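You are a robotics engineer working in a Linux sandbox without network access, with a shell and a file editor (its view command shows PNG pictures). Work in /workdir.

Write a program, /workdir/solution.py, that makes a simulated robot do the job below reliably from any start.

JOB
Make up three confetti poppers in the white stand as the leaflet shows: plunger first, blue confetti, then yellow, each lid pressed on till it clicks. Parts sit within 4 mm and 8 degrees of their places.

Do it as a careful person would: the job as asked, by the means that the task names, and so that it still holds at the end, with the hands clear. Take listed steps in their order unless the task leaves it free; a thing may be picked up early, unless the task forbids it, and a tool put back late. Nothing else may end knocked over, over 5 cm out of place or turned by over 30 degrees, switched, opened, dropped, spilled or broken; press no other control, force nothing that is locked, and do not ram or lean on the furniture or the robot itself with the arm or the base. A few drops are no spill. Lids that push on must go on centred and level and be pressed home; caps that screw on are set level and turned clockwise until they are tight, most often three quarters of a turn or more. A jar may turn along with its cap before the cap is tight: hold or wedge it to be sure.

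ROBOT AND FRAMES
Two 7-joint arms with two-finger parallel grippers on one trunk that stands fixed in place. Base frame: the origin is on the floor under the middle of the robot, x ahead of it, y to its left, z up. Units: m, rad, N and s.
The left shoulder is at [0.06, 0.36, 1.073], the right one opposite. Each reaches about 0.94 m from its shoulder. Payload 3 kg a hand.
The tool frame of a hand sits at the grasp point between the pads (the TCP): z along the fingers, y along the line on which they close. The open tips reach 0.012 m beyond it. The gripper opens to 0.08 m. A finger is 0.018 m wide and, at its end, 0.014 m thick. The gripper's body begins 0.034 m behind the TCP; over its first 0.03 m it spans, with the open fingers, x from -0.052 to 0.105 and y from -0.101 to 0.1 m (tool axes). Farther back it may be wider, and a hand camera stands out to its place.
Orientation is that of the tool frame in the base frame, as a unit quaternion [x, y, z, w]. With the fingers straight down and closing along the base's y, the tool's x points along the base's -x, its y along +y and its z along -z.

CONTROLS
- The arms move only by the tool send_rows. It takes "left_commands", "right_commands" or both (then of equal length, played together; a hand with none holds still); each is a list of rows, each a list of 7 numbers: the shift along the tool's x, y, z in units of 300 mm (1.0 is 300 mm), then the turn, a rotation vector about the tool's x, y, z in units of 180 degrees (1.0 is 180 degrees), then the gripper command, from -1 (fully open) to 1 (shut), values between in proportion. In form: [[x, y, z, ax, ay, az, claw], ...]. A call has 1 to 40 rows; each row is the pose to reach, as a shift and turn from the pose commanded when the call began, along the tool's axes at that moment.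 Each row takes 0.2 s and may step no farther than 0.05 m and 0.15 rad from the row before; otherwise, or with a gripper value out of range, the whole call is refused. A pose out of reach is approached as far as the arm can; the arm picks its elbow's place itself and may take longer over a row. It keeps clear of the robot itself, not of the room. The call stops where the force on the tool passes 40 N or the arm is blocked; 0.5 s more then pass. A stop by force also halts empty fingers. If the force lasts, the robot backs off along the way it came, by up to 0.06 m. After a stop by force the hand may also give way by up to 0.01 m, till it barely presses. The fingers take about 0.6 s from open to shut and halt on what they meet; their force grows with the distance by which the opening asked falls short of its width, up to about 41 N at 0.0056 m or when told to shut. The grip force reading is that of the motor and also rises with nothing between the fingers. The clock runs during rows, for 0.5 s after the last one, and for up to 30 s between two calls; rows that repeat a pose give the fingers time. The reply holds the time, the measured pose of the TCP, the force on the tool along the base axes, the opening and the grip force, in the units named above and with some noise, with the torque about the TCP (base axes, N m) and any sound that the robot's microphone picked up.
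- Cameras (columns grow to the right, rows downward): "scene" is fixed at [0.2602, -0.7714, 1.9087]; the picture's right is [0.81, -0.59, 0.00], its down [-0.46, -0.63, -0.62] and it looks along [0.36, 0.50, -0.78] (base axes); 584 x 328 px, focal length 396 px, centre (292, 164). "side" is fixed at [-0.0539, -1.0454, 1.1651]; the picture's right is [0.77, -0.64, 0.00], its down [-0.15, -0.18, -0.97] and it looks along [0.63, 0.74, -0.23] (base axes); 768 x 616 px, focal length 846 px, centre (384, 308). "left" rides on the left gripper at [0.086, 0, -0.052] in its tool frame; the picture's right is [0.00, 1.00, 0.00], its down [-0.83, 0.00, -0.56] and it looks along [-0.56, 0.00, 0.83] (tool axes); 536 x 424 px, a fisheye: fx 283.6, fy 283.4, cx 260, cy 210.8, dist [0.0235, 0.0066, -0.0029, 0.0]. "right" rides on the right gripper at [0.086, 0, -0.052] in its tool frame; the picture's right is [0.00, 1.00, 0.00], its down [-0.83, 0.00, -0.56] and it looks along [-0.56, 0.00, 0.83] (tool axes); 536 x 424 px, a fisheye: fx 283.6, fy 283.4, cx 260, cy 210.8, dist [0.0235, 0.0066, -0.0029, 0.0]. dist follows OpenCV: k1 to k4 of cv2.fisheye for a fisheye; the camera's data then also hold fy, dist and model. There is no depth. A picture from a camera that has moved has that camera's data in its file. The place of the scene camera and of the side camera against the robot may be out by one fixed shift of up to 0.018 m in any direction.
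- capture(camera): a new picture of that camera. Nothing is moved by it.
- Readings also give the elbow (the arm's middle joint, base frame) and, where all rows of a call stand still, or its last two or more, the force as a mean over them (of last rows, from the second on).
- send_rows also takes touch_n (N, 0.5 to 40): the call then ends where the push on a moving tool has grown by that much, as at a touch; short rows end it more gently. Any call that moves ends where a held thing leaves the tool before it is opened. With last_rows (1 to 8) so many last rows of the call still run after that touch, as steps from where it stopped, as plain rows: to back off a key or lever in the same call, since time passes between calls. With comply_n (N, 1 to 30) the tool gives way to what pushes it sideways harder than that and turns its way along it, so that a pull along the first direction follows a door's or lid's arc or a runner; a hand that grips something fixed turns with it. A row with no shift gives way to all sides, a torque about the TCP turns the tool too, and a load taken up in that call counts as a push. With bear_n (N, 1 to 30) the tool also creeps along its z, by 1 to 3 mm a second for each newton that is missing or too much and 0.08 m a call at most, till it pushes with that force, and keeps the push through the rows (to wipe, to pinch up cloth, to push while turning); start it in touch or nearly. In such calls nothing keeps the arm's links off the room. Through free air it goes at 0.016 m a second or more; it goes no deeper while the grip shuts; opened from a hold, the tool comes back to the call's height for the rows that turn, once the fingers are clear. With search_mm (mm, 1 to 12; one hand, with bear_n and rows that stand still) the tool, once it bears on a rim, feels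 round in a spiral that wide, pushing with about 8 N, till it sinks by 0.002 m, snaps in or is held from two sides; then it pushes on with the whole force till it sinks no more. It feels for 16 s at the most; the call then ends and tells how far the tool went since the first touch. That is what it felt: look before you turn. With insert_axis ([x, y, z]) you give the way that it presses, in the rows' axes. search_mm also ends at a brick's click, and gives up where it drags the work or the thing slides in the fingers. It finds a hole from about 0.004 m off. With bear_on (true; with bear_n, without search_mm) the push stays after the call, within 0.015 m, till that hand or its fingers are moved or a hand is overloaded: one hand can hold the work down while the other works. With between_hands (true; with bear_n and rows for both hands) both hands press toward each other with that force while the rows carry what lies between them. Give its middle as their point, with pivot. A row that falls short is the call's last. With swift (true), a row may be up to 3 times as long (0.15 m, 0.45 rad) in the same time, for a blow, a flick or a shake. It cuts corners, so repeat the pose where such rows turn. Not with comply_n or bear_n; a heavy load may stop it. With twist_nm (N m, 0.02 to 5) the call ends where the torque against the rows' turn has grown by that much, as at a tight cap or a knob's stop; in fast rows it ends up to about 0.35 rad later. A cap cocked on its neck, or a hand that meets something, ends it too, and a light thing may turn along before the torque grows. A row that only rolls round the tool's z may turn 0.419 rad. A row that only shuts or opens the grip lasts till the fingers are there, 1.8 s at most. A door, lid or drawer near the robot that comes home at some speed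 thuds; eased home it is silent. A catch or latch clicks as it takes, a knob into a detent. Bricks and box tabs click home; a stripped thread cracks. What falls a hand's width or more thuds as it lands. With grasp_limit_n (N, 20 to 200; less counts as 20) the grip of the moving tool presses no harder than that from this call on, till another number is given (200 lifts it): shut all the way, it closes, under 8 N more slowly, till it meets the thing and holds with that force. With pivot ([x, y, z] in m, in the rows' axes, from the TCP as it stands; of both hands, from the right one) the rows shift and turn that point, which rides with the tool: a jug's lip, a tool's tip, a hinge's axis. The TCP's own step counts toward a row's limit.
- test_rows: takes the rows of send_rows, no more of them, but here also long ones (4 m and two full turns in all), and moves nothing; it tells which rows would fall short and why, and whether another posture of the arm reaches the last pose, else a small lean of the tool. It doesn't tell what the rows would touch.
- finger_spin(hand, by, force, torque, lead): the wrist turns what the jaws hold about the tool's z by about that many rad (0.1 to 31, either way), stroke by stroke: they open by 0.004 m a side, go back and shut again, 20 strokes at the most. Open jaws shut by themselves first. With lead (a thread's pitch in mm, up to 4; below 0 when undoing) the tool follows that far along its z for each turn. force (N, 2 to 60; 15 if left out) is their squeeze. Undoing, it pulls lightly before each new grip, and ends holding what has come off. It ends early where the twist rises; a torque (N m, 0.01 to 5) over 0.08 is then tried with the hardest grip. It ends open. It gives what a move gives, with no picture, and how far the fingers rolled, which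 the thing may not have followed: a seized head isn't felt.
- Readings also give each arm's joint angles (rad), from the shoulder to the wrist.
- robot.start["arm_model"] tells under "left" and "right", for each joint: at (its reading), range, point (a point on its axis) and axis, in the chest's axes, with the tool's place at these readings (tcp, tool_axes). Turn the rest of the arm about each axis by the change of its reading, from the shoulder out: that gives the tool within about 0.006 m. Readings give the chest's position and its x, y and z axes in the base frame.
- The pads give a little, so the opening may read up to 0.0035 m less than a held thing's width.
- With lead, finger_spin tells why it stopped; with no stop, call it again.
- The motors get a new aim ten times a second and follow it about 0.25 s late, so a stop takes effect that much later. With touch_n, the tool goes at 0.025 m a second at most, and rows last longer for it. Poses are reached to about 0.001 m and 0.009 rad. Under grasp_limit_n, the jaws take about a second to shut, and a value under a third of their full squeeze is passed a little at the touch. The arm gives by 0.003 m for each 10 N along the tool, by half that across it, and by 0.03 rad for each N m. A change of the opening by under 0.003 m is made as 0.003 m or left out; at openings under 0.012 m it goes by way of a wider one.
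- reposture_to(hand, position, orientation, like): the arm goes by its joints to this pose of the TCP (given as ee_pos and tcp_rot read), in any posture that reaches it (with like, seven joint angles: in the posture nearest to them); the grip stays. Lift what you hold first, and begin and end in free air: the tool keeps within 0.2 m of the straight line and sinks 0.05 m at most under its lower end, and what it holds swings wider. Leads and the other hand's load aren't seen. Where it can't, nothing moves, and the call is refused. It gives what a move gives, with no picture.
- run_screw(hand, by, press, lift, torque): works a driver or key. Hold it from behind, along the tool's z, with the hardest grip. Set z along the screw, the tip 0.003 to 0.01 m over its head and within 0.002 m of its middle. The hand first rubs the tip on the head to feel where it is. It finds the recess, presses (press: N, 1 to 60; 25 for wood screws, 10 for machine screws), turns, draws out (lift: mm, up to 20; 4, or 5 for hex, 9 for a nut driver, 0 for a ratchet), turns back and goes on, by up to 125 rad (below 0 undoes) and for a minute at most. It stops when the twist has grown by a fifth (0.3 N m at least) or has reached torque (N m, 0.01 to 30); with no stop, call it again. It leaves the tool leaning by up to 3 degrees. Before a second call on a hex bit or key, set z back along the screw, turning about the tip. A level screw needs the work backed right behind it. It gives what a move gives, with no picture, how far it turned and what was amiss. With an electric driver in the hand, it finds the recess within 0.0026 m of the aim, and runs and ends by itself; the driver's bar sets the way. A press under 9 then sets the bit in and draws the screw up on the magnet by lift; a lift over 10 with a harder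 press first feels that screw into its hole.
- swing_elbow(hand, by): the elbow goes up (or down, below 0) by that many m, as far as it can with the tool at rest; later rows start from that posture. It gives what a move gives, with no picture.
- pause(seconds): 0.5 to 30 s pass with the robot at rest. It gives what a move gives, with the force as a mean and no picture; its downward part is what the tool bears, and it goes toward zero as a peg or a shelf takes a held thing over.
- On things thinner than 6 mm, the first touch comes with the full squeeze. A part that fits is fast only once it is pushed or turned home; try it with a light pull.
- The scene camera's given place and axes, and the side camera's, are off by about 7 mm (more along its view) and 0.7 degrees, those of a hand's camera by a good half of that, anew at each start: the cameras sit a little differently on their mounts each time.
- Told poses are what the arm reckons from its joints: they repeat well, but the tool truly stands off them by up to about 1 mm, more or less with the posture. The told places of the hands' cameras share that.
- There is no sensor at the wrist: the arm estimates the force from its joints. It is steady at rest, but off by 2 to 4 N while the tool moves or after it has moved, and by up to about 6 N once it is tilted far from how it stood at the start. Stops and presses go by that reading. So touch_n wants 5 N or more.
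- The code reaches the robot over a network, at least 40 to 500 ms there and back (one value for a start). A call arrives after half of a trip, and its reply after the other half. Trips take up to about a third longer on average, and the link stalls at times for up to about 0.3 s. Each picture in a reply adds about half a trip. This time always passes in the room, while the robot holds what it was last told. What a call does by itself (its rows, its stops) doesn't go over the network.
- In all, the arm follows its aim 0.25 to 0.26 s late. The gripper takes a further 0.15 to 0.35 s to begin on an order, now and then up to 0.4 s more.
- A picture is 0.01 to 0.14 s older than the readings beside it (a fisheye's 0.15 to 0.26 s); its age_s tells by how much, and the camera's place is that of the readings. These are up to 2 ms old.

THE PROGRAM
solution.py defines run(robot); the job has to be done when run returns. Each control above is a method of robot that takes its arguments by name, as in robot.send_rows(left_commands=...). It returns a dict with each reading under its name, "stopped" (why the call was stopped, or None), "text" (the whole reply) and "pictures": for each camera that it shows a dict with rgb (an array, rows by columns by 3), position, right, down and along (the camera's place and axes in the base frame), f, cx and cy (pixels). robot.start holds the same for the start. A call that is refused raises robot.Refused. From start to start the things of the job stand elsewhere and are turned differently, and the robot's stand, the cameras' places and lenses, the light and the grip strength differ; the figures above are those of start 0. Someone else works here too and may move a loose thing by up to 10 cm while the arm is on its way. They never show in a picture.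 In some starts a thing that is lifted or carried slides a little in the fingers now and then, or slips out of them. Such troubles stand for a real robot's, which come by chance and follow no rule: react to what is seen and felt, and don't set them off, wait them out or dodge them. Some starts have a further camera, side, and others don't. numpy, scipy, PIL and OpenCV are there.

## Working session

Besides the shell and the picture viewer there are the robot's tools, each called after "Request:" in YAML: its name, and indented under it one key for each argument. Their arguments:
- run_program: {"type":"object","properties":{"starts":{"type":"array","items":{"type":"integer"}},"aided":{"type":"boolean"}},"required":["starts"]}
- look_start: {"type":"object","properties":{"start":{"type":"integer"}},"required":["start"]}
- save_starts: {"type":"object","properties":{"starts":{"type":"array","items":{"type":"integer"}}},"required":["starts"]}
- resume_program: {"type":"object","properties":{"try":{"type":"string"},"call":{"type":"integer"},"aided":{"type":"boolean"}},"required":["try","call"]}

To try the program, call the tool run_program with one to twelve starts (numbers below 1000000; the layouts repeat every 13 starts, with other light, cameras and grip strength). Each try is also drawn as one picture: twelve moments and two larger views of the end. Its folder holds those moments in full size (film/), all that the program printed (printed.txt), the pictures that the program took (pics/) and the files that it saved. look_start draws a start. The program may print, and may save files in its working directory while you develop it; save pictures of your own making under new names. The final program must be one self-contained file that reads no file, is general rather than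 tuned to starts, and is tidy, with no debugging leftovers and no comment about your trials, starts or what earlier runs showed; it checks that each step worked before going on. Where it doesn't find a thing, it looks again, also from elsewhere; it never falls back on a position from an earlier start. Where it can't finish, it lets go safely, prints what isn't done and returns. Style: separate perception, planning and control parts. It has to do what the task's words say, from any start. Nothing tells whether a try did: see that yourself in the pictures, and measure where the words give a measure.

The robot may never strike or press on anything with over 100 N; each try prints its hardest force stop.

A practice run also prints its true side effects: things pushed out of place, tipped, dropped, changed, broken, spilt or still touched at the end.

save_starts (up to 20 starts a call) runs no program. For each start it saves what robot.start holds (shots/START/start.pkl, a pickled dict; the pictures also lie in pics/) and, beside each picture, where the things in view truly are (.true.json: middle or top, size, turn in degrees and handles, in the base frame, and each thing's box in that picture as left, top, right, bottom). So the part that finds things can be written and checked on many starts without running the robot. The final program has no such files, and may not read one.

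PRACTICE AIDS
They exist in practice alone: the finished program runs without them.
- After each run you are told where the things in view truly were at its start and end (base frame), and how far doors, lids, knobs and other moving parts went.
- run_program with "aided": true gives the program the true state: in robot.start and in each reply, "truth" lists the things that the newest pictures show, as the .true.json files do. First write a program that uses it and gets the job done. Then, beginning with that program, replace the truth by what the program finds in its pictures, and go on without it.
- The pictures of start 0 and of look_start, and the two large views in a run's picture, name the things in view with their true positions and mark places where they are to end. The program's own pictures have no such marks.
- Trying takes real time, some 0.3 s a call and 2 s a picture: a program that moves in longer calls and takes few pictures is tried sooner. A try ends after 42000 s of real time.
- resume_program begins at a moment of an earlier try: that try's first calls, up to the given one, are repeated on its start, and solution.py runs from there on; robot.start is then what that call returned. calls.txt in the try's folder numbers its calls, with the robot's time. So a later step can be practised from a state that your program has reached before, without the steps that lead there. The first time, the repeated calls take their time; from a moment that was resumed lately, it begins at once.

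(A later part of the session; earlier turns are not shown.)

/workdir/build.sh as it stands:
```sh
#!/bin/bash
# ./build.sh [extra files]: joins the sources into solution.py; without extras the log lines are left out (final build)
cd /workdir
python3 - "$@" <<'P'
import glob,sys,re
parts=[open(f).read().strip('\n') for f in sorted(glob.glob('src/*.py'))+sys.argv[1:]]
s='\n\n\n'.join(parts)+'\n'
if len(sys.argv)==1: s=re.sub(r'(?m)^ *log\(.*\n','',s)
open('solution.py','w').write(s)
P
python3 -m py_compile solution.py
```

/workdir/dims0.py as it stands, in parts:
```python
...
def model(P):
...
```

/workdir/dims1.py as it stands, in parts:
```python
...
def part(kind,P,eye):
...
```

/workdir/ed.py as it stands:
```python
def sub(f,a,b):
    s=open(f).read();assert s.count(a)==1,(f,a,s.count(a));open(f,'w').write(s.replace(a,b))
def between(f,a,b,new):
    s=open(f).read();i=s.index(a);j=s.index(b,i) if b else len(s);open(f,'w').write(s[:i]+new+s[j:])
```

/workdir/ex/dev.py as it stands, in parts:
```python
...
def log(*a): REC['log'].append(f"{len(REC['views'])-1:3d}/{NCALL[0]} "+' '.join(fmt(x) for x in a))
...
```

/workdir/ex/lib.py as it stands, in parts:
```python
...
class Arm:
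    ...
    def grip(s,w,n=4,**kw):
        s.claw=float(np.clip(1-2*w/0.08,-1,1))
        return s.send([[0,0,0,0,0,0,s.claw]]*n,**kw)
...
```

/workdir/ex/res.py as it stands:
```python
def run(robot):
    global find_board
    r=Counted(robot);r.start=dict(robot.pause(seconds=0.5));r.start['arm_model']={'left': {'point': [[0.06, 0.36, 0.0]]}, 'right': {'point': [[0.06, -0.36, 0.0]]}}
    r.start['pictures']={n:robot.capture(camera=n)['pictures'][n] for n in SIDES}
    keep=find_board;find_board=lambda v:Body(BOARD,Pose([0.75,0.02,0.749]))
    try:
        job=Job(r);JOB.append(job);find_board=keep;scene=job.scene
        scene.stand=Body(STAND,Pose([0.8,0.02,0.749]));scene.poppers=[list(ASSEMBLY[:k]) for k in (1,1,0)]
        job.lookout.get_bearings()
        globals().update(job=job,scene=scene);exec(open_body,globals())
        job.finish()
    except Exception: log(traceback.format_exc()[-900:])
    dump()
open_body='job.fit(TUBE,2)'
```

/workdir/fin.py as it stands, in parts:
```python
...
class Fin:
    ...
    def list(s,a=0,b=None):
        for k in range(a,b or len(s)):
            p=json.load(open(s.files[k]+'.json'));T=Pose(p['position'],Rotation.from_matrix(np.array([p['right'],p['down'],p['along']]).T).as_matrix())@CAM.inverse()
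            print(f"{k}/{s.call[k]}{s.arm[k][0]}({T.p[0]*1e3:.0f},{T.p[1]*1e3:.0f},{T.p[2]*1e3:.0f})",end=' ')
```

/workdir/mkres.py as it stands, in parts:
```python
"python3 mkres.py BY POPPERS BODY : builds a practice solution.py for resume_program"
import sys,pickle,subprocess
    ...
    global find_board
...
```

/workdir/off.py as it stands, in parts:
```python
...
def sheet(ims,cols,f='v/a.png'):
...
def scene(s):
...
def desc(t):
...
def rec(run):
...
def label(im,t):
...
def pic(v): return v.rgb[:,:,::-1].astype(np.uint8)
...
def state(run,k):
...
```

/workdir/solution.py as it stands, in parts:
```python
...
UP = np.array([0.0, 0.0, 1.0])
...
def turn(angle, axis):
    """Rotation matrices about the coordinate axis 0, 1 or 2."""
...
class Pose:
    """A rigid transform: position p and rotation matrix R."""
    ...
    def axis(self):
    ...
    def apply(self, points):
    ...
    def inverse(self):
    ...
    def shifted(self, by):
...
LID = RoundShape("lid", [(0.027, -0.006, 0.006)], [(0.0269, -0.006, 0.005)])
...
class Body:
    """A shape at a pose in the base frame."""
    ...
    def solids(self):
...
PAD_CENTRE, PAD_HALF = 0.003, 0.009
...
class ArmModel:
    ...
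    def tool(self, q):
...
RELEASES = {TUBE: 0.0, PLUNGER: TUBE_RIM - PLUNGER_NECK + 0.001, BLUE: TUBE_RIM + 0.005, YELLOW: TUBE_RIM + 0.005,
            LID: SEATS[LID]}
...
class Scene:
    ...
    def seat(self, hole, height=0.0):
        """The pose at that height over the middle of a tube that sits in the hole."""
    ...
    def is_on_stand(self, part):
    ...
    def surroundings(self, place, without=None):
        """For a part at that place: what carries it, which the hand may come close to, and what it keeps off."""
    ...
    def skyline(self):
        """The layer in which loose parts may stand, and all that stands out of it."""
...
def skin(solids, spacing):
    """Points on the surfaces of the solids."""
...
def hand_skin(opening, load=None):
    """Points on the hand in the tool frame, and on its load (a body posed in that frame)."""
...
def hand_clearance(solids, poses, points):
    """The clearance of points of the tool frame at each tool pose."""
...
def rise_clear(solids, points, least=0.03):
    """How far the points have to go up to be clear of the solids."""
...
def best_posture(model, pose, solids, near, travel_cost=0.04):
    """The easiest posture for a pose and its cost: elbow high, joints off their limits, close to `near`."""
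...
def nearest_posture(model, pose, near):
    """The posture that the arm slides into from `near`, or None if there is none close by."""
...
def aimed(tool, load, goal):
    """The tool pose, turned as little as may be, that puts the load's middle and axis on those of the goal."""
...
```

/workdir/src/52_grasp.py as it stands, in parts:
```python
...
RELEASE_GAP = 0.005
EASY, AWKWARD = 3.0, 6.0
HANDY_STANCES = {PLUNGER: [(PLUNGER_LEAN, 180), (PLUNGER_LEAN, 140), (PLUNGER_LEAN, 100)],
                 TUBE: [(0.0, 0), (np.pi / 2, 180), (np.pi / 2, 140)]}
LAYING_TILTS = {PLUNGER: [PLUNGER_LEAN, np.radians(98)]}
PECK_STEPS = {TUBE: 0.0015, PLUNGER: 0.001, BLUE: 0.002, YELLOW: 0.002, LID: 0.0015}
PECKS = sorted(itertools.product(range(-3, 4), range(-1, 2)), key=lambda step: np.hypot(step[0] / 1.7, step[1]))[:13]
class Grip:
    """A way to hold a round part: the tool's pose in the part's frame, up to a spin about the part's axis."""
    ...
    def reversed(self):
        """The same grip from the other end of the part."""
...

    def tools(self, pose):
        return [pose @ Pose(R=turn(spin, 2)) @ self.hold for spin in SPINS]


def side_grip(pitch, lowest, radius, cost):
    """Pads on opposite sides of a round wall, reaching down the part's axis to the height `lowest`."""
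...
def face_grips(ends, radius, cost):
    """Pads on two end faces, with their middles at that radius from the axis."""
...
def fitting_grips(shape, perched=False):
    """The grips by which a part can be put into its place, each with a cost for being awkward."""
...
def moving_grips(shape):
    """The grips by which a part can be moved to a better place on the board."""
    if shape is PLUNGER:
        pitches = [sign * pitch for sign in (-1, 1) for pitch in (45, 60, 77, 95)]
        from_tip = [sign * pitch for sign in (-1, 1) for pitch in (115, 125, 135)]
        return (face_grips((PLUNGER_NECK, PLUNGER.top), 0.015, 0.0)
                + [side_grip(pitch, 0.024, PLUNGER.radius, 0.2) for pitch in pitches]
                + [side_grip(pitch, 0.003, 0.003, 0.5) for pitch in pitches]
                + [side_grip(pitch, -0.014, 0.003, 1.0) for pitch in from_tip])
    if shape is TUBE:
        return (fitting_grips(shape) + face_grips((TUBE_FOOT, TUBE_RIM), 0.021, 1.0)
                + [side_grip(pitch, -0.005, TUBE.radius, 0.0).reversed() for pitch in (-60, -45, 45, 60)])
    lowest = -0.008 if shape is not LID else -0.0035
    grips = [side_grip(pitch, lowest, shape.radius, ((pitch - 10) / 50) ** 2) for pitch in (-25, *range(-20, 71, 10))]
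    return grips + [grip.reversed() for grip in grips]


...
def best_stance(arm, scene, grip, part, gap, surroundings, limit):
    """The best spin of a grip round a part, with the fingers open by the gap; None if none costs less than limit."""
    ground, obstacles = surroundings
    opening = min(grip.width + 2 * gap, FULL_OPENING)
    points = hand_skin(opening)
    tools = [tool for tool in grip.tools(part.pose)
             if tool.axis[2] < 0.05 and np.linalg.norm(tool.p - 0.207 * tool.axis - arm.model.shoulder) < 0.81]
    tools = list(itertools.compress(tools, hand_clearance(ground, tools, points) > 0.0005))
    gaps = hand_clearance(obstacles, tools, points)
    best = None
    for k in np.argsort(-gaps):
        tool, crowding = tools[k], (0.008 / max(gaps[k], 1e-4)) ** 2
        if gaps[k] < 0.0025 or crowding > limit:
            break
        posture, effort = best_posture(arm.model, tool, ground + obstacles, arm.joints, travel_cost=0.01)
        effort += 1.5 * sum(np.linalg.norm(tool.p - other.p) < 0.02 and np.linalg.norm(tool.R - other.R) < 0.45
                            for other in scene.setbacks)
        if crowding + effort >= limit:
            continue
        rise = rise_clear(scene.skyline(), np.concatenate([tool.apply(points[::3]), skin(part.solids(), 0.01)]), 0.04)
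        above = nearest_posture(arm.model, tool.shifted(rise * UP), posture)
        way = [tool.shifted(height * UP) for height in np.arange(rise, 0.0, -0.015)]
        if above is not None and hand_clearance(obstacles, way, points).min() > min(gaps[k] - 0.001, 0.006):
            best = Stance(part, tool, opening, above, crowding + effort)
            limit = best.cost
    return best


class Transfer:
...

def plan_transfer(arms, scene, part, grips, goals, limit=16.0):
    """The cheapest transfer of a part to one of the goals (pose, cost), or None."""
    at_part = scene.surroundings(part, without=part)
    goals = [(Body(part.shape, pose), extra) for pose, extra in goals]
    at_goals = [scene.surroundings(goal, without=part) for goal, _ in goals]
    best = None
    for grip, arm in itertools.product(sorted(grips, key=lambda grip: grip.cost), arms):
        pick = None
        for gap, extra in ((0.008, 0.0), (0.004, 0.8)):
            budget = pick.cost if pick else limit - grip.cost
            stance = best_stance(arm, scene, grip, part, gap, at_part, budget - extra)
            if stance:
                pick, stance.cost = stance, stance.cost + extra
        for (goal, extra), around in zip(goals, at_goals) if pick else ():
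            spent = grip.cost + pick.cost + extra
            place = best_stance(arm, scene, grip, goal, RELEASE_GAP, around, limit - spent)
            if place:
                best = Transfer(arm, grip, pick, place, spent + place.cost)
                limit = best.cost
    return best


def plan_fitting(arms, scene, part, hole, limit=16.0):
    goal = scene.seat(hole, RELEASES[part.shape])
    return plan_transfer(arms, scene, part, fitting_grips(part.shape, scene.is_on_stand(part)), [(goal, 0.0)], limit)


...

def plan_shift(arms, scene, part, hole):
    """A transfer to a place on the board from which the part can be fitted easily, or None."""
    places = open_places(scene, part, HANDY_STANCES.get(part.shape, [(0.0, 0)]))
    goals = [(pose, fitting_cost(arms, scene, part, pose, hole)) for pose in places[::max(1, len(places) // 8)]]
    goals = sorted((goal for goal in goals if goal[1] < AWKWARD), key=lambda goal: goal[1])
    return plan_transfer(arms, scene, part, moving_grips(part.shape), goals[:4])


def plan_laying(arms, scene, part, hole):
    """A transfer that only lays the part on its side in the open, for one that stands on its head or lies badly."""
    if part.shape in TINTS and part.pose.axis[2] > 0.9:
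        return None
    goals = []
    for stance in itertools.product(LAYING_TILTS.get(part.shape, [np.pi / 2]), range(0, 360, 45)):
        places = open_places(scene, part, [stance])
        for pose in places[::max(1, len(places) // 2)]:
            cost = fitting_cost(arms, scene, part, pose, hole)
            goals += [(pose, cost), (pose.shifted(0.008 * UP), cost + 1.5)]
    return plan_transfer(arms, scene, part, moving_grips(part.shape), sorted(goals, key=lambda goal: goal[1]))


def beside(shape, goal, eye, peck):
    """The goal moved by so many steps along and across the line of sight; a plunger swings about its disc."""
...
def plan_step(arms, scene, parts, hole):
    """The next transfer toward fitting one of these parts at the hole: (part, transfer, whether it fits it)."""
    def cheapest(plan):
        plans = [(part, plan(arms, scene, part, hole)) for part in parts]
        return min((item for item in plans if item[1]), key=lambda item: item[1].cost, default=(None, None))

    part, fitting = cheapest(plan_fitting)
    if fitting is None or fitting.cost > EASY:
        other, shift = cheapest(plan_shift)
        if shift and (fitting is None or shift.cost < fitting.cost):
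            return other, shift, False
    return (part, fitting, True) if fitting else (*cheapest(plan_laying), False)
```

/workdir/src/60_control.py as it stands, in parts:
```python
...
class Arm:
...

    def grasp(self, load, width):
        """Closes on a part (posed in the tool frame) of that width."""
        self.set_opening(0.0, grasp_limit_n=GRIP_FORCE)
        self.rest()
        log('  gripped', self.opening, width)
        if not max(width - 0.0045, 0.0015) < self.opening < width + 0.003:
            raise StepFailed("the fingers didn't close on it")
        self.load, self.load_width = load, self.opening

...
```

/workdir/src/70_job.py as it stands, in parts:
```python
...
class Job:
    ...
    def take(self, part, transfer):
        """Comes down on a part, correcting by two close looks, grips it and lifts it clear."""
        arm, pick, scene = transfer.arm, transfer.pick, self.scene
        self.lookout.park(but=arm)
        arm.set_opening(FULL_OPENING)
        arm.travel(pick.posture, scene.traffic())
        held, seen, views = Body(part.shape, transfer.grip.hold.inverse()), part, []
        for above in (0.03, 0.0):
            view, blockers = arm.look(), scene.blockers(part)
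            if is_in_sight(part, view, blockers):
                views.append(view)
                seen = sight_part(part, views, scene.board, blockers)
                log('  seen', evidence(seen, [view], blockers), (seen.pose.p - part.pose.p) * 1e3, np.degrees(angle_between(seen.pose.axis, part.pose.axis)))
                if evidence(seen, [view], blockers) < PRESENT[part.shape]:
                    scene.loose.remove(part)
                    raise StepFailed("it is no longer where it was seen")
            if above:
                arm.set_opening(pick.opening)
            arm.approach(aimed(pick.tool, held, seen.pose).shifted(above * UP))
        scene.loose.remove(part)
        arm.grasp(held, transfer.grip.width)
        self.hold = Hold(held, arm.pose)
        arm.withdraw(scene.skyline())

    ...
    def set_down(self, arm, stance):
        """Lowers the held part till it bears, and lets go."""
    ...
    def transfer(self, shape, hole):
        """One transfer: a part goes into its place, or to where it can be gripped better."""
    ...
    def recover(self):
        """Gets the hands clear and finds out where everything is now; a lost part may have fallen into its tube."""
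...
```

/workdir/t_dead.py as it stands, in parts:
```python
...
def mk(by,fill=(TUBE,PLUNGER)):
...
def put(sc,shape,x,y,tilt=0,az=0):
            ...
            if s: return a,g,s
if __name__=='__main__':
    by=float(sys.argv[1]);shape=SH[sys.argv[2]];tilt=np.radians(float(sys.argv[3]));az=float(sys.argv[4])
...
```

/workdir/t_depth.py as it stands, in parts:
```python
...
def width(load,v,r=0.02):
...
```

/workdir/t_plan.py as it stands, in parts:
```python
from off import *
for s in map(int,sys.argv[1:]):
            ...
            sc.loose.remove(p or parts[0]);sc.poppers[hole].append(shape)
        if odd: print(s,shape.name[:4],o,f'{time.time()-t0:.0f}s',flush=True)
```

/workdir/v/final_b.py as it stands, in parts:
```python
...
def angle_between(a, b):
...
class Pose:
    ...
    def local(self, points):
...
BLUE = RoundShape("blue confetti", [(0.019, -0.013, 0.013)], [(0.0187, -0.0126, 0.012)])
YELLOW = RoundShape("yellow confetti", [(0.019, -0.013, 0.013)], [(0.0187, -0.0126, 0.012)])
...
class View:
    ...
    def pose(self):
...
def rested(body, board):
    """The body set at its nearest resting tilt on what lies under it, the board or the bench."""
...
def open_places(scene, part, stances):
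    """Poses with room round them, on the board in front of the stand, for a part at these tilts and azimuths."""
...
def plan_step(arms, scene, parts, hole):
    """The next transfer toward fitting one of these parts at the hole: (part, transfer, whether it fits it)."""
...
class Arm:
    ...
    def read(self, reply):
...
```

```bash
cd /workdir && export OMP_NUM_THREADS=1 && sed -i 's/if odd: print/if odd or "ALL" in os.environ: print/; s/^from off import \*/from off import *\nimport os/' t_plan.py && (ALL=1 python3 t_plan.py 0 1 2 3 4 5 6 7 8 9 10 11 12 | sed 's/ [0-9]*s$//' > v/plan_a.txt); python3 - <<'P'
from ed import *
f='src/52_grasp.py'
sub(f,'''EASY, AWKWARD = 3.0, 6.0
''','''EASY, AWKWARD = 3.0, 6.0
# Ways to come down on a part: the cant of the pads in degrees, the gap at each finger, and a cost.
SQUARE_PICKS = [(0, 0.008, 0.0), (0, 0.004, 0.8)]
CANTED_PICKS = [(side * cant, 0.004 + 0.0002 * cant, cant / 10) for cant in (10, 20) for side in (-1, 1)]
''')
sub(f,'''    def tools(self, pose):
''','''    def canted(self, degrees):
        """The same grip with the pads askew on the part, which turns square to them as they close."""
        pads = Pose(PAD_CENTRE * UP)
        return Grip(self.hold @ pads @ Pose(R=turn(np.radians(degrees), 0)) @ pads.inverse(), self.width, self.cost)

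    def tools(self, pose):
''')
sub(f,'''    return grips + [grip.reversed() for grip in grips]
''','''    grips += [grip.reversed() for grip in grips]
    if shape is LID:
        return grips
    across = [side_grip(90, -PAD_HALF, shape.radius, 2.5)]
    return grips + across + [across[0].reversed()] + face_grips((-shape.top, shape.top), 0.004, 2.0)
''')
sub(f,'''        if above is not None and hand_clearance(obstacles, way, points).min() > min(gaps[k] - 0.001, 0.006):
''','''        if (above is not None and hand_clearance(obstacles, way, points).min() > min(gaps[k] - 0.001, 0.006)
                and hand_clearance(part.solids(), way + [tool], points).min() > -0.001):
''')
sub(f,'def plan_transfer(arms, scene, part, grips, goals, limit=16.0):','def plan_transfer(arms, scene, part, grips, goals, picks=SQUARE_PICKS, limit=16.0):')
sub(f,'''        for gap, extra in ((0.008, 0.0), (0.004, 0.8)):
            budget = pick.cost if pick else limit - grip.cost
            stance = best_stance(arm, scene, grip, part, gap, at_part, budget - extra)
''','''        for cant, gap, extra in picks:
            budget = pick.cost if pick else limit - grip.cost
            stance = best_stance(arm, scene, grip.canted(cant), part, gap, at_part, budget - extra)
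''')
sub(f,'''    goal = scene.seat(hole, RELEASES[part.shape])
    return plan_transfer(arms, scene, part, fitting_grips(part.shape, scene.is_on_stand(part)), [(goal, 0.0)], limit)
''','''    goal, grips = scene.seat(hole, RELEASES[part.shape]), fitting_grips(part.shape, scene.is_on_stand(part))
    return plan_transfer(arms, scene, part, grips, [(goal, 0.0)], limit=limit)
''')
sub(f,'def plan_shift(arms, scene, part, hole):','def plan_shift(arms, scene, part, hole, picks=SQUARE_PICKS):')
sub(f,'moving_grips(part.shape), goals[:4])','moving_grips(part.shape), goals[:4], picks)')
sub(f,'def plan_laying(arms, scene, part, hole):','def plan_laying(arms, scene, part, hole, picks=SQUARE_PICKS):')
sub(f,'''sorted(goals, key=lambda goal: goal[1]))


''','''sorted(goals, key=lambda goal: goal[1]), picks)


def plan_rescue(arms, scene, part, hole):
    """Any transfer that gets a badly placed part into the open, if need be with the pads askew."""
    return (plan_laying(arms, scene, part, hole) or plan_shift(arms, scene, part, hole, CANTED_PICKS)
            or plan_laying(arms, scene, part, hole, CANTED_PICKS))


''')
sub(f,'(*cheapest(plan_laying), False)','(*cheapest(plan_rescue), False)')
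f='src/70_job.py'
sub(f,'''        held, seen, views = Body(part.shape, transfer.grip.hold.inverse()), part, []
''','''        planned, views = Body(part.shape, pick.tool.inverse() @ part.pose), []
        held, seen = Body(part.shape, transfer.grip.hold.inverse()), part
''')
sub(f,'aimed(pick.tool, held, seen.pose)','aimed(pick.tool, planned, seen.pose)')
P
./build.sh && awk 'length>120' solution.py; ALL=1 python3 t_plan.py 0 1 2 3 4 5 6 7 8 9 10 11 12 | sed 's/ [0-9]*s$//' > v/plan_b.txt; wc -l v/plan_?.txt; diff v/plan_a.txt v/plan_b.txt
```

```text
Still running in the background as job /tmp/bash_jobs.1000/a583e9186391 (pid 30841).
```

```bash
cd /workdir; J=/tmp/bash_jobs.1000/a583e9186391; cat $J/rc $J/stdout $J/stderr; wc -l v/plan_?.txt
```

```text
0
   65 v/plan_a.txt
   65 v/plan_b.txt
  130 total
   65 v/plan_a.txt
   65 v/plan_b.txt
  130 total
```

```bash
cd /workdir && export OMP_NUM_THREADS=1 && cat > t_dead5.py <<'P'
from t_dead import *
def chain(sc,arms,p,hole=0):
    o='';t0=time.time()
    for k in range(4):
        q,t,fit=plan_step(arms,sc,[p],hole)
        if t is None: o+=' NONE';break
        ang=np.degrees(angle_between(t.pick.tool.R.T@p.pose.axis,t.grip.hold.R.T@UP))
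        o+=f' [{"fit" if fit else "move"} w{t.grip.width*1e3:.0f} cant{ang:.0f} {desc(t)}]'
        if fit: break
        p.pose=t.place.part.pose
        p.pose=rested(p,sc.board).pose
    return o+f' {time.time()-t0:.0f}s'
if __name__=='__main__':
    sc,arms=mk(.02)
    for x,y,tilt,az in [(.122,-.165,0,0),(.122,-.15,0,0),(.14,-.175,0,0),(-.025,0,90,90),(-.025,-.08,90,45),(-.05,.04,90,90),(.1,-.17,90,0),(.1,-.17,90,90),(.13,-.25,90,90),(.13,-.38,90,135),(.13,-.38,90,90),(.03,.16,0,0)]:
        print(x,y,tilt,az,chain(sc,arms,put(sc,BLUE,x,y,np.radians(tilt),az)),flush=True)
P
timeout 560 python3 t_dead5.py
```

```text
0.122 -0.165 0 0  NONE 20s
0.122 -0.15 0 0  NONE 20s
0.14 -0.175 0 0  NONE 19s
-0.025 0 90 90  [move w26 cant0 r p180 180/30>-90/10 c1.0+0.5] [fit w38 cant0 r p30 180/60>30/30 c0.5+0.6] 13s
-0.025 -0.08 90 45  [move w26 cant20 r p180 -45/53>90/20 c3.4+0.5] [fit w38 cant0 r p30 180/60>30/30 c0.5+0.6] 26s
-0.05 0.04 90 90  [move w26 cant0 r p180 180/20>-90/10 c0.8+0.5] [fit w38 cant0 r p30 180/60>30/30 c0.5+0.6] 14s
0.1 -0.17 90 0  [move w26 cant10 r p180 90/51>-90/10 c2.5+0.5] [fit w38 cant0 r p30 180/60>30/30 c0.5+0.6] 26s
0.1 -0.17 90 90  [move w38 cant0 r p-110 -86/22>-41/22 c8.1+0.5] [fit w38 cant0 r p60 135/30>50/60 c0.7+0.6] 13s
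0.13 -0.25 90 90  [move w26 cant0 r p180 180/30>-90/10 c1.4+0.5] [fit w38 cant0 r p30 180/60>30/30 c0.5+0.6] 14s
0.13 -0.38 90 135  [fit w38 cant0 r p70 135/20>50/70 c1.2+0.6] 10s
0.13 -0.38 90 90  [move w26 cant0 r p180 180/30>-90/10 c0.9+0.5] [fit w38 cant0 r p30 180/60>30/30 c0.5+0.6] 14s
0.03 0.16 0 0  NONE 21s
```

```bash
cd /workdir && export OMP_NUM_THREADS=1 && cat > t_dead6.py <<'P'
from t_dead import *
import solution as S
sc,arms=mk(.02);a=arms[1]
for xy in ((.122,-.165),(.122,-.15),(.14,-.17)):
  p=put(sc,BLUE,*xy);ground,obst=sc.surroundings(p,without=p);print(xy)
  for lo in (-0.008,0.0,0.004):
    for cant,gap in ((0,.004),(10,.006),(-10,.006),(20,.008),(-20,.008),(30,.011),(-30,.011)):
        rows=[]
        for pitch in range(-60,91,10):
            g=side_grip(pitch,lo,BLUE.radius,0).canted(cant);pts=hand_skin(g.width+2*gap)
            for s in range(0,360,5):
                t=p.pose@Pose(R=turn(np.radians(s),2))@g.hold
                if t.axis[2]>0.05 or np.linalg.norm(t.p-0.207*t.axis-a.model.shoulder)>0.81: continue
                if hand_clearance(ground,[t],pts)[0]<0.0005: continue
                c=hand_clearance(obst,[t],pts)[0]
                if c<0.0025: continue
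                q,e=best_posture(a.model,t,ground+obst,a.joints,0.01)
                if q is None: continue
                rise=rise_clear(sc.skyline(),np.concatenate([t.apply(pts[::3]),skin(p.solids(),0.01)]),0.04)
                way=[t.shifted(h*UP) for h in np.arange(rise,0,-0.015)]
                rows.append((round(c*1e3,1),pitch,s,round(e,1),round(hand_clearance(obst,way,pts).min()*1e3,1),nearest_posture(a.model,t.shifted(rise*UP),q) is not None,round(hand_clearance(p.solids(),way+[t],pts).min()*1e3,1)))
        if rows: print(' ',lo,cant,len(rows),[tuple(map(float,r)) for r in sorted(rows)[::-1][:2]])
P
timeout 560 python3 t_dead6.py
```

```text
(0.122, -0.165)
  0.0 0 1 [(2.6, 60.0, 65.0, 1.1, 2.6, 1.0, 4.0)]
  0.0 10 5 [(5.8, -30.0, 265.0, 1.3, 8.6, 1.0, 4.1), (5.0, -20.0, 270.0, 1.7, 11.8, 1.0, 4.1)]
  0.0 -10 5 [(5.8, 30.0, 85.0, 1.3, 8.6, 1.0, 4.1), (5.0, 20.0, 90.0, 1.7, 11.8, 1.0, 4.1)]
  0.0 -20 8 [(8.8, 40.0, 90.0, 1.0, 9.5, 1.0, 3.7), (8.5, 40.0, 95.0, 1.1, 12.0, 1.0, 3.7)]
  0.004 0 1 [(2.6, 60.0, 65.0, 1.1, 2.7, 1.0, 4.0)]
  0.004 10 6 [(7.7, -30.0, 265.0, 1.2, 8.6, 1.0, 4.1), (6.8, -20.0, 270.0, 1.6, 13.0, 1.0, 4.1)]
  0.004 -10 8 [(7.7, 30.0, 85.0, 1.2, 8.6, 1.0, 4.1), (6.8, 20.0, 90.0, 1.7, 13.0, 1.0, 4.1)]
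  0.004 20 16 [(9.3, -30.0, 285.0, 1.3, 16.1, 1.0, 3.3), (9.3, -30.0, 280.0, 1.1, 17.5, 1.0, 3.3)]
  0.004 -20 11 [(10.3, 40.0, 95.0, 1.1, 12.0, 1.0, 3.7), (9.5, 40.0, 90.0, 1.0, 9.5, 1.0, 3.7)]
(0.122, -0.15)
  0.004 10 1 [(2.7, -30.0, 270.0, 1.7, 2.7, 1.0, 4.1)]
  0.004 -10 1 [(2.7, 30.0, 90.0, 1.7, 2.7, 1.0, 4.1)]
  0.004 20 3 [(5.3, -30.0, 290.0, 1.8, 9.3, 1.0, 3.3), (5.3, -30.0, 285.0, 1.4, 5.8, 1.0, 3.3)]
(0.14, -0.17)
  0.0 10 1 [(7.1, 20.0, 345.0, 1.6, 7.1, 1.0, 4.1)]
  0.0 -20 1 [(3.4, 30.0, 85.0, 1.1, 3.4, 1.0, 3.3)]
  0.004 10 1 [(7.1, 20.0, 345.0, 1.5, 7.1, 1.0, 4.1)]
  0.004 20 25 [(9.6, 20.0, 340.0, 1.2, 9.6, 1.0, 3.4), (8.9, 0.0, 280.0, 1.9, 13.0, 1.0, 3.5)]
  0.004 -20 11 [(7.9, 0.0, 95.0, 2.0, 7.9, 1.0, 3.5), (7.2, 10.0, 95.0, 1.5, 9.5, 1.0, 3.3)]
```

```bash
cd /workdir && export OMP_NUM_THREADS=1 && python3 - <<'P'
from ed import *
f='src/52_grasp.py'
sub(f,'''    grips += [grip.reversed() for grip in grips]
    if shape is LID:
        return grips
    across = [side_grip(90, -PAD_HALF, shape.radius, 2.5)]
    return grips + across + [across[0].reversed()] + face_grips((-shape.top, shape.top), 0.004, 2.0)
''','''    if shape is LID:
        return grips + [grip.reversed() for grip in grips]
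    grips.append(side_grip(90, -PAD_HALF, shape.radius, 2.5))
    shallow = [side_grip(pitch, 0.001, shape.radius, 2.0) for pitch in range(-40, 61, 10)]
    return grips + [grip.reversed() for grip in grips] + shallow + face_grips((-shape.top, shape.top), 0.004, 2.0)
''')
P
./build.sh && awk 'length>120' solution.py; python3 - <<'P'
from t_dead5 import *
sc,arms=mk(.02)
for x,y,tilt,az in [(.122,-.165,0,0),(.122,-.155,0,0),(.14,-.175,0,0),(.03,.16,0,0),(-.021,.07,0,0)]:
    print(x,y,tilt,az,chain(sc,arms,put(sc,BLUE,x,y,np.radians(tilt),az)),flush=True)
P
python3 - <<'P'
from fin import *
F=Fin('022_start63');print(len(F));F.list(100,175)
P
```

```text
0.122 -0.165 0 0  [move w38 cant15 r p40 90/44>-20/40 c3.8+0.5] [fit w38 cant0 r p20 -20/20>30/20 c0.5+0.7] 21s
0.122 -0.155 0 0  [move w38 cant15 r p40 100/44>-20/40 c6.2+0.5] [fit w38 cant0 r p20 -20/20>30/20 c0.5+0.7] 22s
0.14 -0.175 0 0  [move w38 cant19 r p20 -20/28>-20/20 c3.5+0.5] [fit w38 cant0 r p20 -20/20>30/20 c0.5+0.7] 21s
0.03 0.16 0 0  NONE 21s
-0.021 0.07 0 0  [fit w38 cant0 r p50 10/50>60/50 c1.9+0.6] 12s
218
100/621l(766,280,946) 101/624l(727,61,952) 102/632r(669,-263,976) 103/636r(693,-321,969) 104/640r(737,-316,945) 105/643r(709,-102,950) 106/651l(651,196,998) 107/656l(636,-8,1007) 108/659l(637,369,988) 109/663l(681,449,980) 110/667l(735,405,966) 111/670l(736,209,966) 112/673l(697,-10,971) 113/680r(638,-332,996) 114/684r(663,-391,989) 115/688r(707,-386,965) 116/692r(679,-172,970) 117/700l(661,336,958) 118/704l(646,132,967) 119/707l(647,509,948) 120/711l(691,589,941) 121/715l(746,545,926) 122/718l(746,349,926) 123/722l(707,131,931) 124/729r(648,-192,957) 125/733r(673,-251,949) 126/737r(717,-246,925) 127/740r(689,-32,930) 128/748l(681,265,978) 129/753l(666,62,988) 130/756l(667,439,968) 131/760l(711,518,960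) 132/764l(765,475,947) 133/767l(765,279,946) 134/770l(727,62,951) 135/777r(669,-262,976) 136/781r(693,-321,969) 137/785r(737,-316,945) 138/788r(709,-102,950) 139/797l(651,196,998) 140/801l(636,-8,1007) 141/804l(637,369,988) 142/808l(682,448,981) 143/812l(735,404,966) 144/815l(735,210,966) 145/818l(697,-9,972) 146/825r(639,-332,996) 147/829r(663,-390,989) 148/834r(706,-386,964) 149/837r(679,-172,970) 150/845l(661,335,957) 151/849l(646,133,967) 152/852l(647,510,948) 153/856l(691,589,940) 154/860l(745,545,926) 155/863l(746,349,926) 156/866l(707,130,932) 157/874r(649,-192,956) 158/878r(673,-250,948) 159/882r(717,-246,925) 160/885r(690,-34,930) 161/893l(681,265,978) 162/897l(666,62,988) 163/900l(667,439,968) 164/904l(711,519,960) 165/908l(765,475,946) 166/911l(766,279,946) 167/914l(727,60,952) 168/922r(669,-261,976) 169/926r(693,-320,969) 170/930r(738,-316,944) 171/933r(710,-102,950) 172/941l(651,195,998) 173/945l(636,-8,1008) 174/948l(637,370,987) 
```

```bash
cd /workdir && python3 mkres.py 0.02 "(2,3,3)" "job.fit(BLUE,0)" && tail -5 solution.py && cat brief.sh
```

```text
        globals().update(job=job,scene=scene);exec(open_body,globals())
        job.finish()
    except Exception: log(traceback.format_exc()[-900:])
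    dump()
open_body='job.fit(BLUE,0)'
#!/bin/bash
# ./brief.sh RUNPREFIX : unusual events of each try
for d in /workdir/runs/$1*/; do echo "## $(basename $d): $(grep -c '==' $d/log.txt) transfers, $(grep -c 'peck' $d/log.txt) pecks, $(grep -c REFUSED $d/log.txt) refused, $(grep -c 'HEARD snap' $d/log.txt) snaps"; grep -E "==|TROUBLE|FAILED|HEARD [^s]|SLID|END|Error|Traceback| found|peck \([^0]|peck \(0, [^0]" $d/log.txt | grep -v "^ 2[01]/.* found" | sed 's/ confetti//; s/ True$//; s/load SLID/SLID/' | awk '{$1=$1};1' | awk '/==/{h=$1" "$3" "$4" "$5" "$7;next} /peck/{n++;next} /TROUBLE/{next} {if(h!=""){printf "%s:\n",h;h=""}; if(n){printf "   (%d more pecks)\n",n;n=0}; print "   "substr($0,1,110)}'; done
```

Request:
resume_program:
  try: "022_start63"
  call: 692

```text
start 63: the program ran to its end; ended at 1510 s after 159 calls; force stops 0; side effects: none; picture: runs/023_start63/film.png
truly, at the start (base frame, m): popper tube middle [0.631, 0.47, 0.781], turned -4.0 degrees; popper plunger middle [0.832, 0.474, 0.756], turned -42.0 degrees; blue confetti stack middle [0.85, -0.18, 0.762], turned -90.0 degrees; yellow confetti stack middle [0.85, -0.265, 0.762], turned -90.0 degrees; popper tube middle [0.726, 0.462, 0.781], turned 16.0 degrees; popper plunger middle [0.734, 0.252, 0.761], turned -11.0 degrees; blue confetti stack middle [0.778, -0.393, 0.762], turned -165.0 degrees; yellow confetti stack middle [0.765, -0.18, 0.762], turned -90.0 degrees; popper tube middle [0.613, 0.154, 0.79], turned -144.0 degrees; popper plunger middle [0.594, 0.24, 0.756], turned -67.0 degrees; blue confetti stack middle [0.765, -0.265, 0.762], turned -90.0 degrees; yellow confetti stack middle [0.858, -0.393, 0.762], turned -116.0 degrees; popper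 lid middle [0.675, -0.18, 0.755], turned -90.0 degrees; popper lid middle [0.675, -0.265, 0.755], turned -90.0 degrees; popper lid middle [0.675, -0.35, 0.755], turned -90.0 degrees; popper kit board middle [0.75, 0.02, 0.764], turned -90.0 degrees
truly, at the end (base frame, m): popper tube middle [0.8, -0.065, 0.859], turned -15.0 degrees; popper plunger middle [0.801, -0.064, 0.805], turned -158.0 degrees; blue confetti stack middle [0.8, -0.067, 0.858], turned -84.0 degrees; yellow confetti stack middle [0.85, -0.265, 0.762], turned -90.0 degrees; popper tube middle [0.8, 0.104, 0.859], turned -84.0 degrees; popper plunger middle [0.8, 0.105, 0.805], turned -19.0 degrees; blue confetti stack middle [0.8, 0.104, 0.858], turned -145.0 degrees; yellow confetti stack middle [0.765, -0.18, 0.762], turned -90.0 degrees; popper tube middle [0.801, 0.02, 0.859], turned -114.0 degrees; popper plunger middle [0.8, 0.02, 0.805], turned 32.0 degrees; blue confetti stack middle [0.802, 0.021, 0.858], turned -73.0 degrees; yellow confetti stack middle [0.858, -0.393, 0.762], turned -116.0 degrees; popper lid middle [0.675, -0.18, 0.755], turned -90.0 degrees; popper lid middle [0.675, -0.265, 0.755], turned -90.0 degrees; popper lid middle [0.675, -0.35, 0.755], turned -90.0 degrees
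Not done: popper 1 lacks its yellow confetti, lid.
Not done: popper 2 lacks its yellow confetti, lid.
Not done: popper 3 lacks its yellow confetti, lid.
```

```bash
cd /workdir && grep -v found runs/023_start63/log.txt | cut -c1-170 | head -50; python3 - <<'P'
from off import *
R=rec('023');ks=[k for k in range(len(R)) if R.raw[k]['arm']=='right'][10:16]
sheet([label(pic(R[k]),k) for k in ks],3)
P
```

```text
 20/88 bearings 0.82 0.54 0.49 0.44 [800.5 19.5 748.9] [-1.3 0.1 -0.1]
 20/88     cand blue confetti 0.73 True True [872.0 -145.7 763.1]
 20/88     cand yellow confetti 0.80 True True [850.6 -265.4 763.4]
 20/88     cand yellow confetti 0.70 True True [858.6 -393.1 763.7]
 20/88     cand yellow confetti 0.81 True True [765.5 -180.4 763.1]
 20/88     cand lid 0.88 True True [675.6 -180.6 755.8]
 20/88     cand lid 0.85 True True [675.8 -265.4 755.8]
 20/88     cand lid 0.84 True True [675.8 -350.5 755.7]
 20/88 == blue confetti 0 r w38 p20 90/22>-30/20 c5.1+0.5 False
 21/95   seen 0.67 [-0.4 -0.5 -0.0] 0.0009
 22/99   seen 0.56 [-0.4 -0.7 -0.0] 0.0008
 22/102   gripped 0.0389 0.0380
 23/112     fit 0.36[1.3 0.5] 0.36[1.3 0.5] 0.41[0.4 1.7] 0.52[8.5 -2.1]
 23/114    STOP touch
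 23/114   set down [0.1 0.2 2.1] [0.5 1.5 1.7]
 23/118 == blue confetti 0 r w38 p20 -30/20>30/20 c0.4+0.6 True
 24/122   seen 0.62 [0.4 -0.4 0.1] 0.0211
 25/126   seen 0.53 [0.6 -0.4 0.1] 0.0208
 25/129   gripped 0.0378 0.0380
 26/137     fit 0.51[-0.2 -0.6] 0.51[-0.2 -0.6] 0.34[-0.4 1.7] 0.60[-1.1 -0.4]
 26/137   load  0.51 [-0.2 1.6 -0.6] [-0.0 -0.0 -0.0]
 26/137     stand 0.71 [0.8 -0.1 0.8]
 26/137     tube 0.48 [0.3 -0.4 -0.1]
 27/140     fit 0.52[-0.5 -0.8] 0.52[-0.5 -0.8] 0.37[-5.6 15.7] 0.61[-0.9 -0.8]
 27/140   load  0.52 [-0.5 1.4 -0.8] [-0.0 -0.0 -0.0]
 27/140     stand 0.69 [0.4 -0.4 0.4]
 27/140     tube 0.43 [-0.2 -0.7 -0.5]
 28/143     fit 0.50[-0.2 -0.5] 0.50[-0.2 -0.5] 0.51[-0.6 -0.2] 0.60[-1.1 -0.3]
 28/143   load  0.50 [-0.2 1.4 -0.5] [-0.0 -0.1 -0.0]
 28/143     stand 0.67 [0.7 -0.2 0.2]
 28/143     tube 0.47 [-0.1 -0.6 -1.0]
 28/145   peck (0, 0) [0.6 -0.0 0.4] 8.00
 29/153     seated 0.70 0.0000 True 0.0220
 29/156 END [3, 3, 3] set()
```

View /workdir/v/a.png

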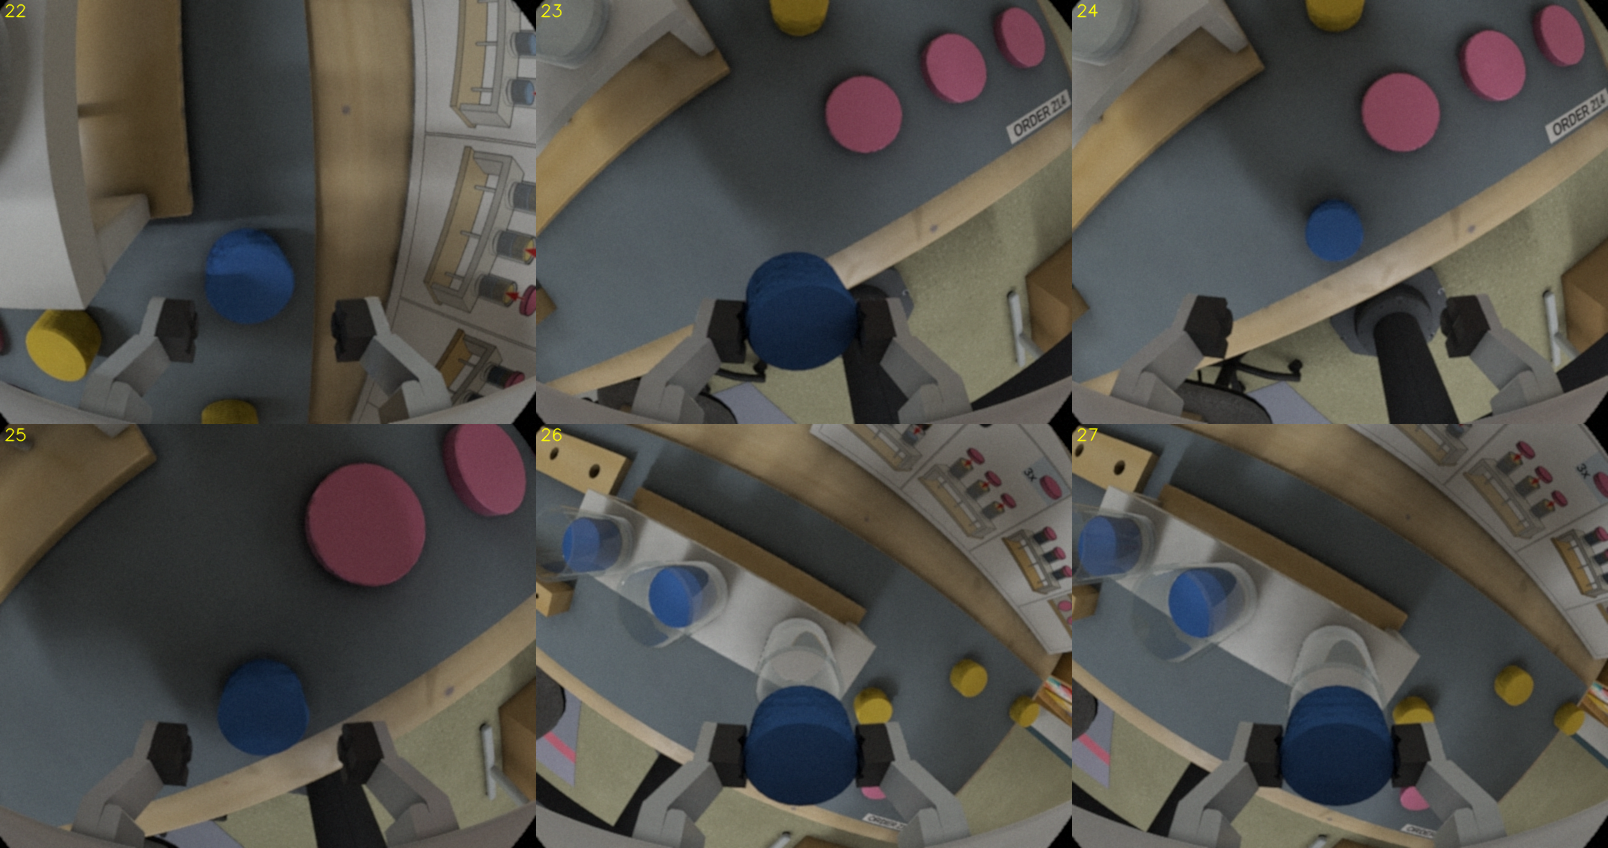

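```bash
cd /workdir && export OMP_NUM_THREADS=1 && python3 - <<'P'
from ed import *
f='src/60_control.py'
sub(f,'''    def grasp(self, load, width):
        """Closes on a part (posed in the tool frame) of that width."""
''','''    def grasp(self, load, width, cant):
        """Closes on a part (posed in the tool frame) of that width; pads that come askew close a little less far."""
''')
sub(f,'< self.opening < width + 0.003:','< self.opening < width + 0.003 + 0.015 * cant:')
sub(f,'self.load, self.load_width = load, self.opening','self.load, self.load_width = load, min(self.opening, width)')
f='src/70_job.py'
sub(f,'arm.grasp(held, transfer.grip.width)','arm.grasp(held, transfer.grip.width, angle_between(held.pose.axis, planned.pose.axis))')
P
cat > v/body.txt <<'P'
def move(part,grips,goals,picks):
    t=plan_transfer(job.arms,scene,part,grips,[(g,0.0) for g in goals],picks);log('== practice',desc(t))
    job.take(part,t);job.set_down(t.arm,t.place)
    if job.upset: job.recover()
    return min((p for p in scene.loose if p.shape is YELLOW),key=lambda p:np.linalg.norm(p.pose.p-t.place.part.pose.p))
def lying(part,az,dy):
    ps=open_places(scene,part,[(np.pi/2,az)]);ps.sort(key=lambda p:abs(scene.board.pose.local(p.p)[1]-dy));return ps[:2]
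part=min((p for p in scene.loose if p.shape is YELLOW),key=lambda p:p.pose.p[0])
part=move(part,moving_grips(YELLOW),lying(part,90,-0.08)+lying(part,270,-0.08),SQUARE_PICKS)
faces=face_grips((-YELLOW.top,YELLOW.top),0.004,2.0)
part=move(part,faces,lying(part,45,0.0)+lying(part,225,0.0),SQUARE_PICKS)
part=move(part,faces,lying(part,0,-0.1)+lying(part,180,-0.1),CANTED_PICKS[2:])
scene.loose=[part]+[p for p in scene.loose if p.shape is not YELLOW]+[Body(BLUE,p.pose) for p in scene.loose if p.shape is YELLOW and p is not part]
job.fit(YELLOW,1)
P
python3 mkres.py 0.02 "(2,3,3)" "$(cat v/body.txt)"; awk 'length>120' src/*.py
```

```text
    log('    seated', max(support), heights[np.argmax(support)], has_colour(body, views), max(support[:6]) - max(support[6:]))
                    log('  found', shape.name, [fmt(scene.board.pose.local(b.pose.p) * 1e3) + f'{np.degrees(np.arccos(b.pose.axis[2])):.0f}' for b in found])
                log('  seen', evidence(seen, [view], blockers), (seen.pose.p - part.pose.p) * 1e3, np.degrees(angle_between(seen.pose.axis, part.pose.axis)))
        log('  load', 'SLID' if slid else '', support, (load.pose.p - self.hold.load.pose.p) * 1e3, np.degrees(to_rotvec(least_turn(self.hold.load.pose.axis, load.pose.axis))))
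```

Request:
resume_program:
  try: "022_start63"
  call: 692

```text
start 63: the program ran to its end; ended at 1368 s after 91 calls; force stops 0; side effects: none; picture: runs/024_start63/film.png
truly, at the start (base frame, m): popper tube middle [0.631, 0.47, 0.781], turned -4.0 degrees; popper plunger middle [0.832, 0.474, 0.756], turned -42.0 degrees; blue confetti stack middle [0.85, -0.18, 0.762], turned -90.0 degrees; yellow confetti stack middle [0.85, -0.265, 0.762], turned -90.0 degrees; popper tube middle [0.726, 0.462, 0.781], turned 16.0 degrees; popper plunger middle [0.734, 0.252, 0.761], turned -11.0 degrees; blue confetti stack middle [0.778, -0.393, 0.762], turned -165.0 degrees; yellow confetti stack middle [0.765, -0.18, 0.762], turned -90.0 degrees; popper tube middle [0.613, 0.154, 0.79], turned -144.0 degrees; popper plunger middle [0.594, 0.24, 0.756], turned -67.0 degrees; blue confetti stack middle [0.765, -0.265, 0.762], turned -90.0 degrees; yellow confetti stack middle [0.858, -0.393, 0.762], turned -116.0 degrees; popper lid middle [0.675, -0.18, 0.755], turned -90.0 degrees; popper lid middle [0.675, -0.265, 0.755], turned -90.0 degrees; popper lid middle [0.675, -0.35, 0.755], turned -90.0 degrees; popper kit board middle [0.75, 0.02, 0.764], turned -90.0 degrees
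truly, at the end (base frame, m): popper tube middle [0.8, -0.065, 0.859], turned -14.0 degrees; popper plunger middle [0.801, -0.064, 0.805], turned -158.0 degrees; blue confetti stack middle [0.872, -0.145, 0.762], turned -29.0 degrees; yellow confetti stack middle [0.85, -0.265, 0.762], turned -90.0 degrees; popper tube middle [0.8, 0.104, 0.859], turned -84.0 degrees; popper plunger middle [0.8, 0.105, 0.805], turned -19.0 degrees; blue confetti stack middle [0.8, 0.104, 0.858], turned -145.0 degrees; yellow confetti stack middle [0.765, -0.18, 0.762], turned -90.0 degrees; popper tube middle [0.801, 0.02, 0.859], turned -114.0 degrees; popper plunger middle [0.8, 0.02, 0.805], turned 32.0 degrees; blue confetti stack middle [0.802, 0.021, 0.858], turned -73.0 degrees; yellow confetti stack middle [0.858, -0.393, 0.762], turned -116.0 degrees; popper lid middle [0.675, -0.18, 0.755], turned -90.0 degrees; popper lid middle [0.675, -0.265, 0.755], turned -90.0 degrees; popper lid middle [0.675, -0.35, 0.755], turned -90.0 degrees; popper stand middle [0.8, 0.02, 0.79], turned -90.0 degrees
```

```bash
cd /workdir && grep -v "found\|cand" runs/024_start63/log.txt | cut -c1-170 | tail -14
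```

```text
 20/88 bearings 0.82 0.53 0.49 0.44 [800.6 19.7 748.8] [-1.1 0.2 -0.4]
 20/88 == practice None
 20/88 Traceback (most recent call last):
  File "solution.py", line 1982, in run
    globals().update(job=job,scene=scene);exec(open_body,globals())
                                          ~~~~^^^^^^^^^^^^^^^^^^^^^
  File "<string>", line 9, in <module>
  File "<string>", line 3, in move
  File "solution.py", line 1709, in take
    arm, pick, scene = transfer.arm, transfer.pick, self.scene
                       ^^^^^^^^^^^^
AttributeError: 'NoneType' object has no attribute 'arm'
```

```bash
cd /workdir && export OMP_NUM_THREADS=1 && cat > v/body.txt <<'P'
def move(part,grips,goals,picks):
    t=plan_transfer(job.arms,scene,part,grips,[(g,0.0) for g in goals],picks);log('== practice',desc(t))
    job.take(part,t);job.set_down(t.arm,t.place)
    if job.upset: job.recover()
    return min((p for p in scene.loose if p.shape is YELLOW),key=lambda p:np.linalg.norm(p.pose.p-t.place.part.pose.p))
def lying(part,azs,dy):
    out=[]
    for az in azs:
        ps=open_places(scene,part,[(np.pi/2,az)]);ps.sort(key=lambda p:abs(scene.board.pose.local(p.p)[1]-dy));out+=ps[:1]
    return out
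part=min((p for p in scene.loose if p.shape is YELLOW),key=lambda p:np.linalg.norm(p.pose.p-[.85,-.265,.76]))
part=move(part,moving_grips(YELLOW),lying(part,range(0,360,45),-0.08),SQUARE_PICKS)
faces=face_grips((-YELLOW.top,YELLOW.top),0.004,2.0)
part=move(part,faces,lying(part,(45,90,225,270),0.0),SQUARE_PICKS)
part=move(part,faces,lying(part,(0,45,180,225),-0.1),CANTED_PICKS[2:])
scene.loose=[part]+[p for p in scene.loose if p.shape is not YELLOW]+[Body(BLUE,p.pose) for p in scene.loose if p.shape is YELLOW and p is not part]
job.fit(YELLOW,1)
P
python3 - <<'P'
from off import *
R,scene,arms=state('023',20)
class J:
    upset=False
    def take(s,p,t): scene.loose.remove(p)
    def set_down(s,a,st): scene.loose.append(Body(YELLOW,st.part.pose))
    def fit(s,sh,h): print(desc(plan_step(arms,scene,[part],h)[1]))
job=J();job.arms=arms;log=print
exec(open('v/body.txt').read())
P
```

```text
Traceback (most recent call last):
  File "<stdin>", line 9, in <module>
  File "<string>", line 11, in <module>
ValueError: min() iterable argument is empty
```

```bash
cd /workdir && export OMP_NUM_THREADS=1 && python3 - <<'P'
from off import *
R,scene,arms=state('023',21)
class J:
    upset=False
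    def take(s,p,t): scene.loose.remove(p)
    def set_down(s,a,st): scene.loose.append(Body(YELLOW,st.part.pose))
    def fit(s,sh,h): print(desc(plan_step(arms,scene,[part],h)[1]))
job=J();job.arms=arms;log=print
exec(open('v/body.txt').read())
P
```

```text
== practice r p30 50/30>180/60 c0.9+0.6
== practice r p180 90/20>-180/20 c0.5+0.6
== practice r p180 -180/22>135/10 c2.6+0.5
r p60 -135/30>-0/60 c0.6+0.8
```

```bash
cd /workdir && python3 mkres.py 0.02 "(2,3,3)" "$(cat v/body.txt)"
```

```text
(no output)
```

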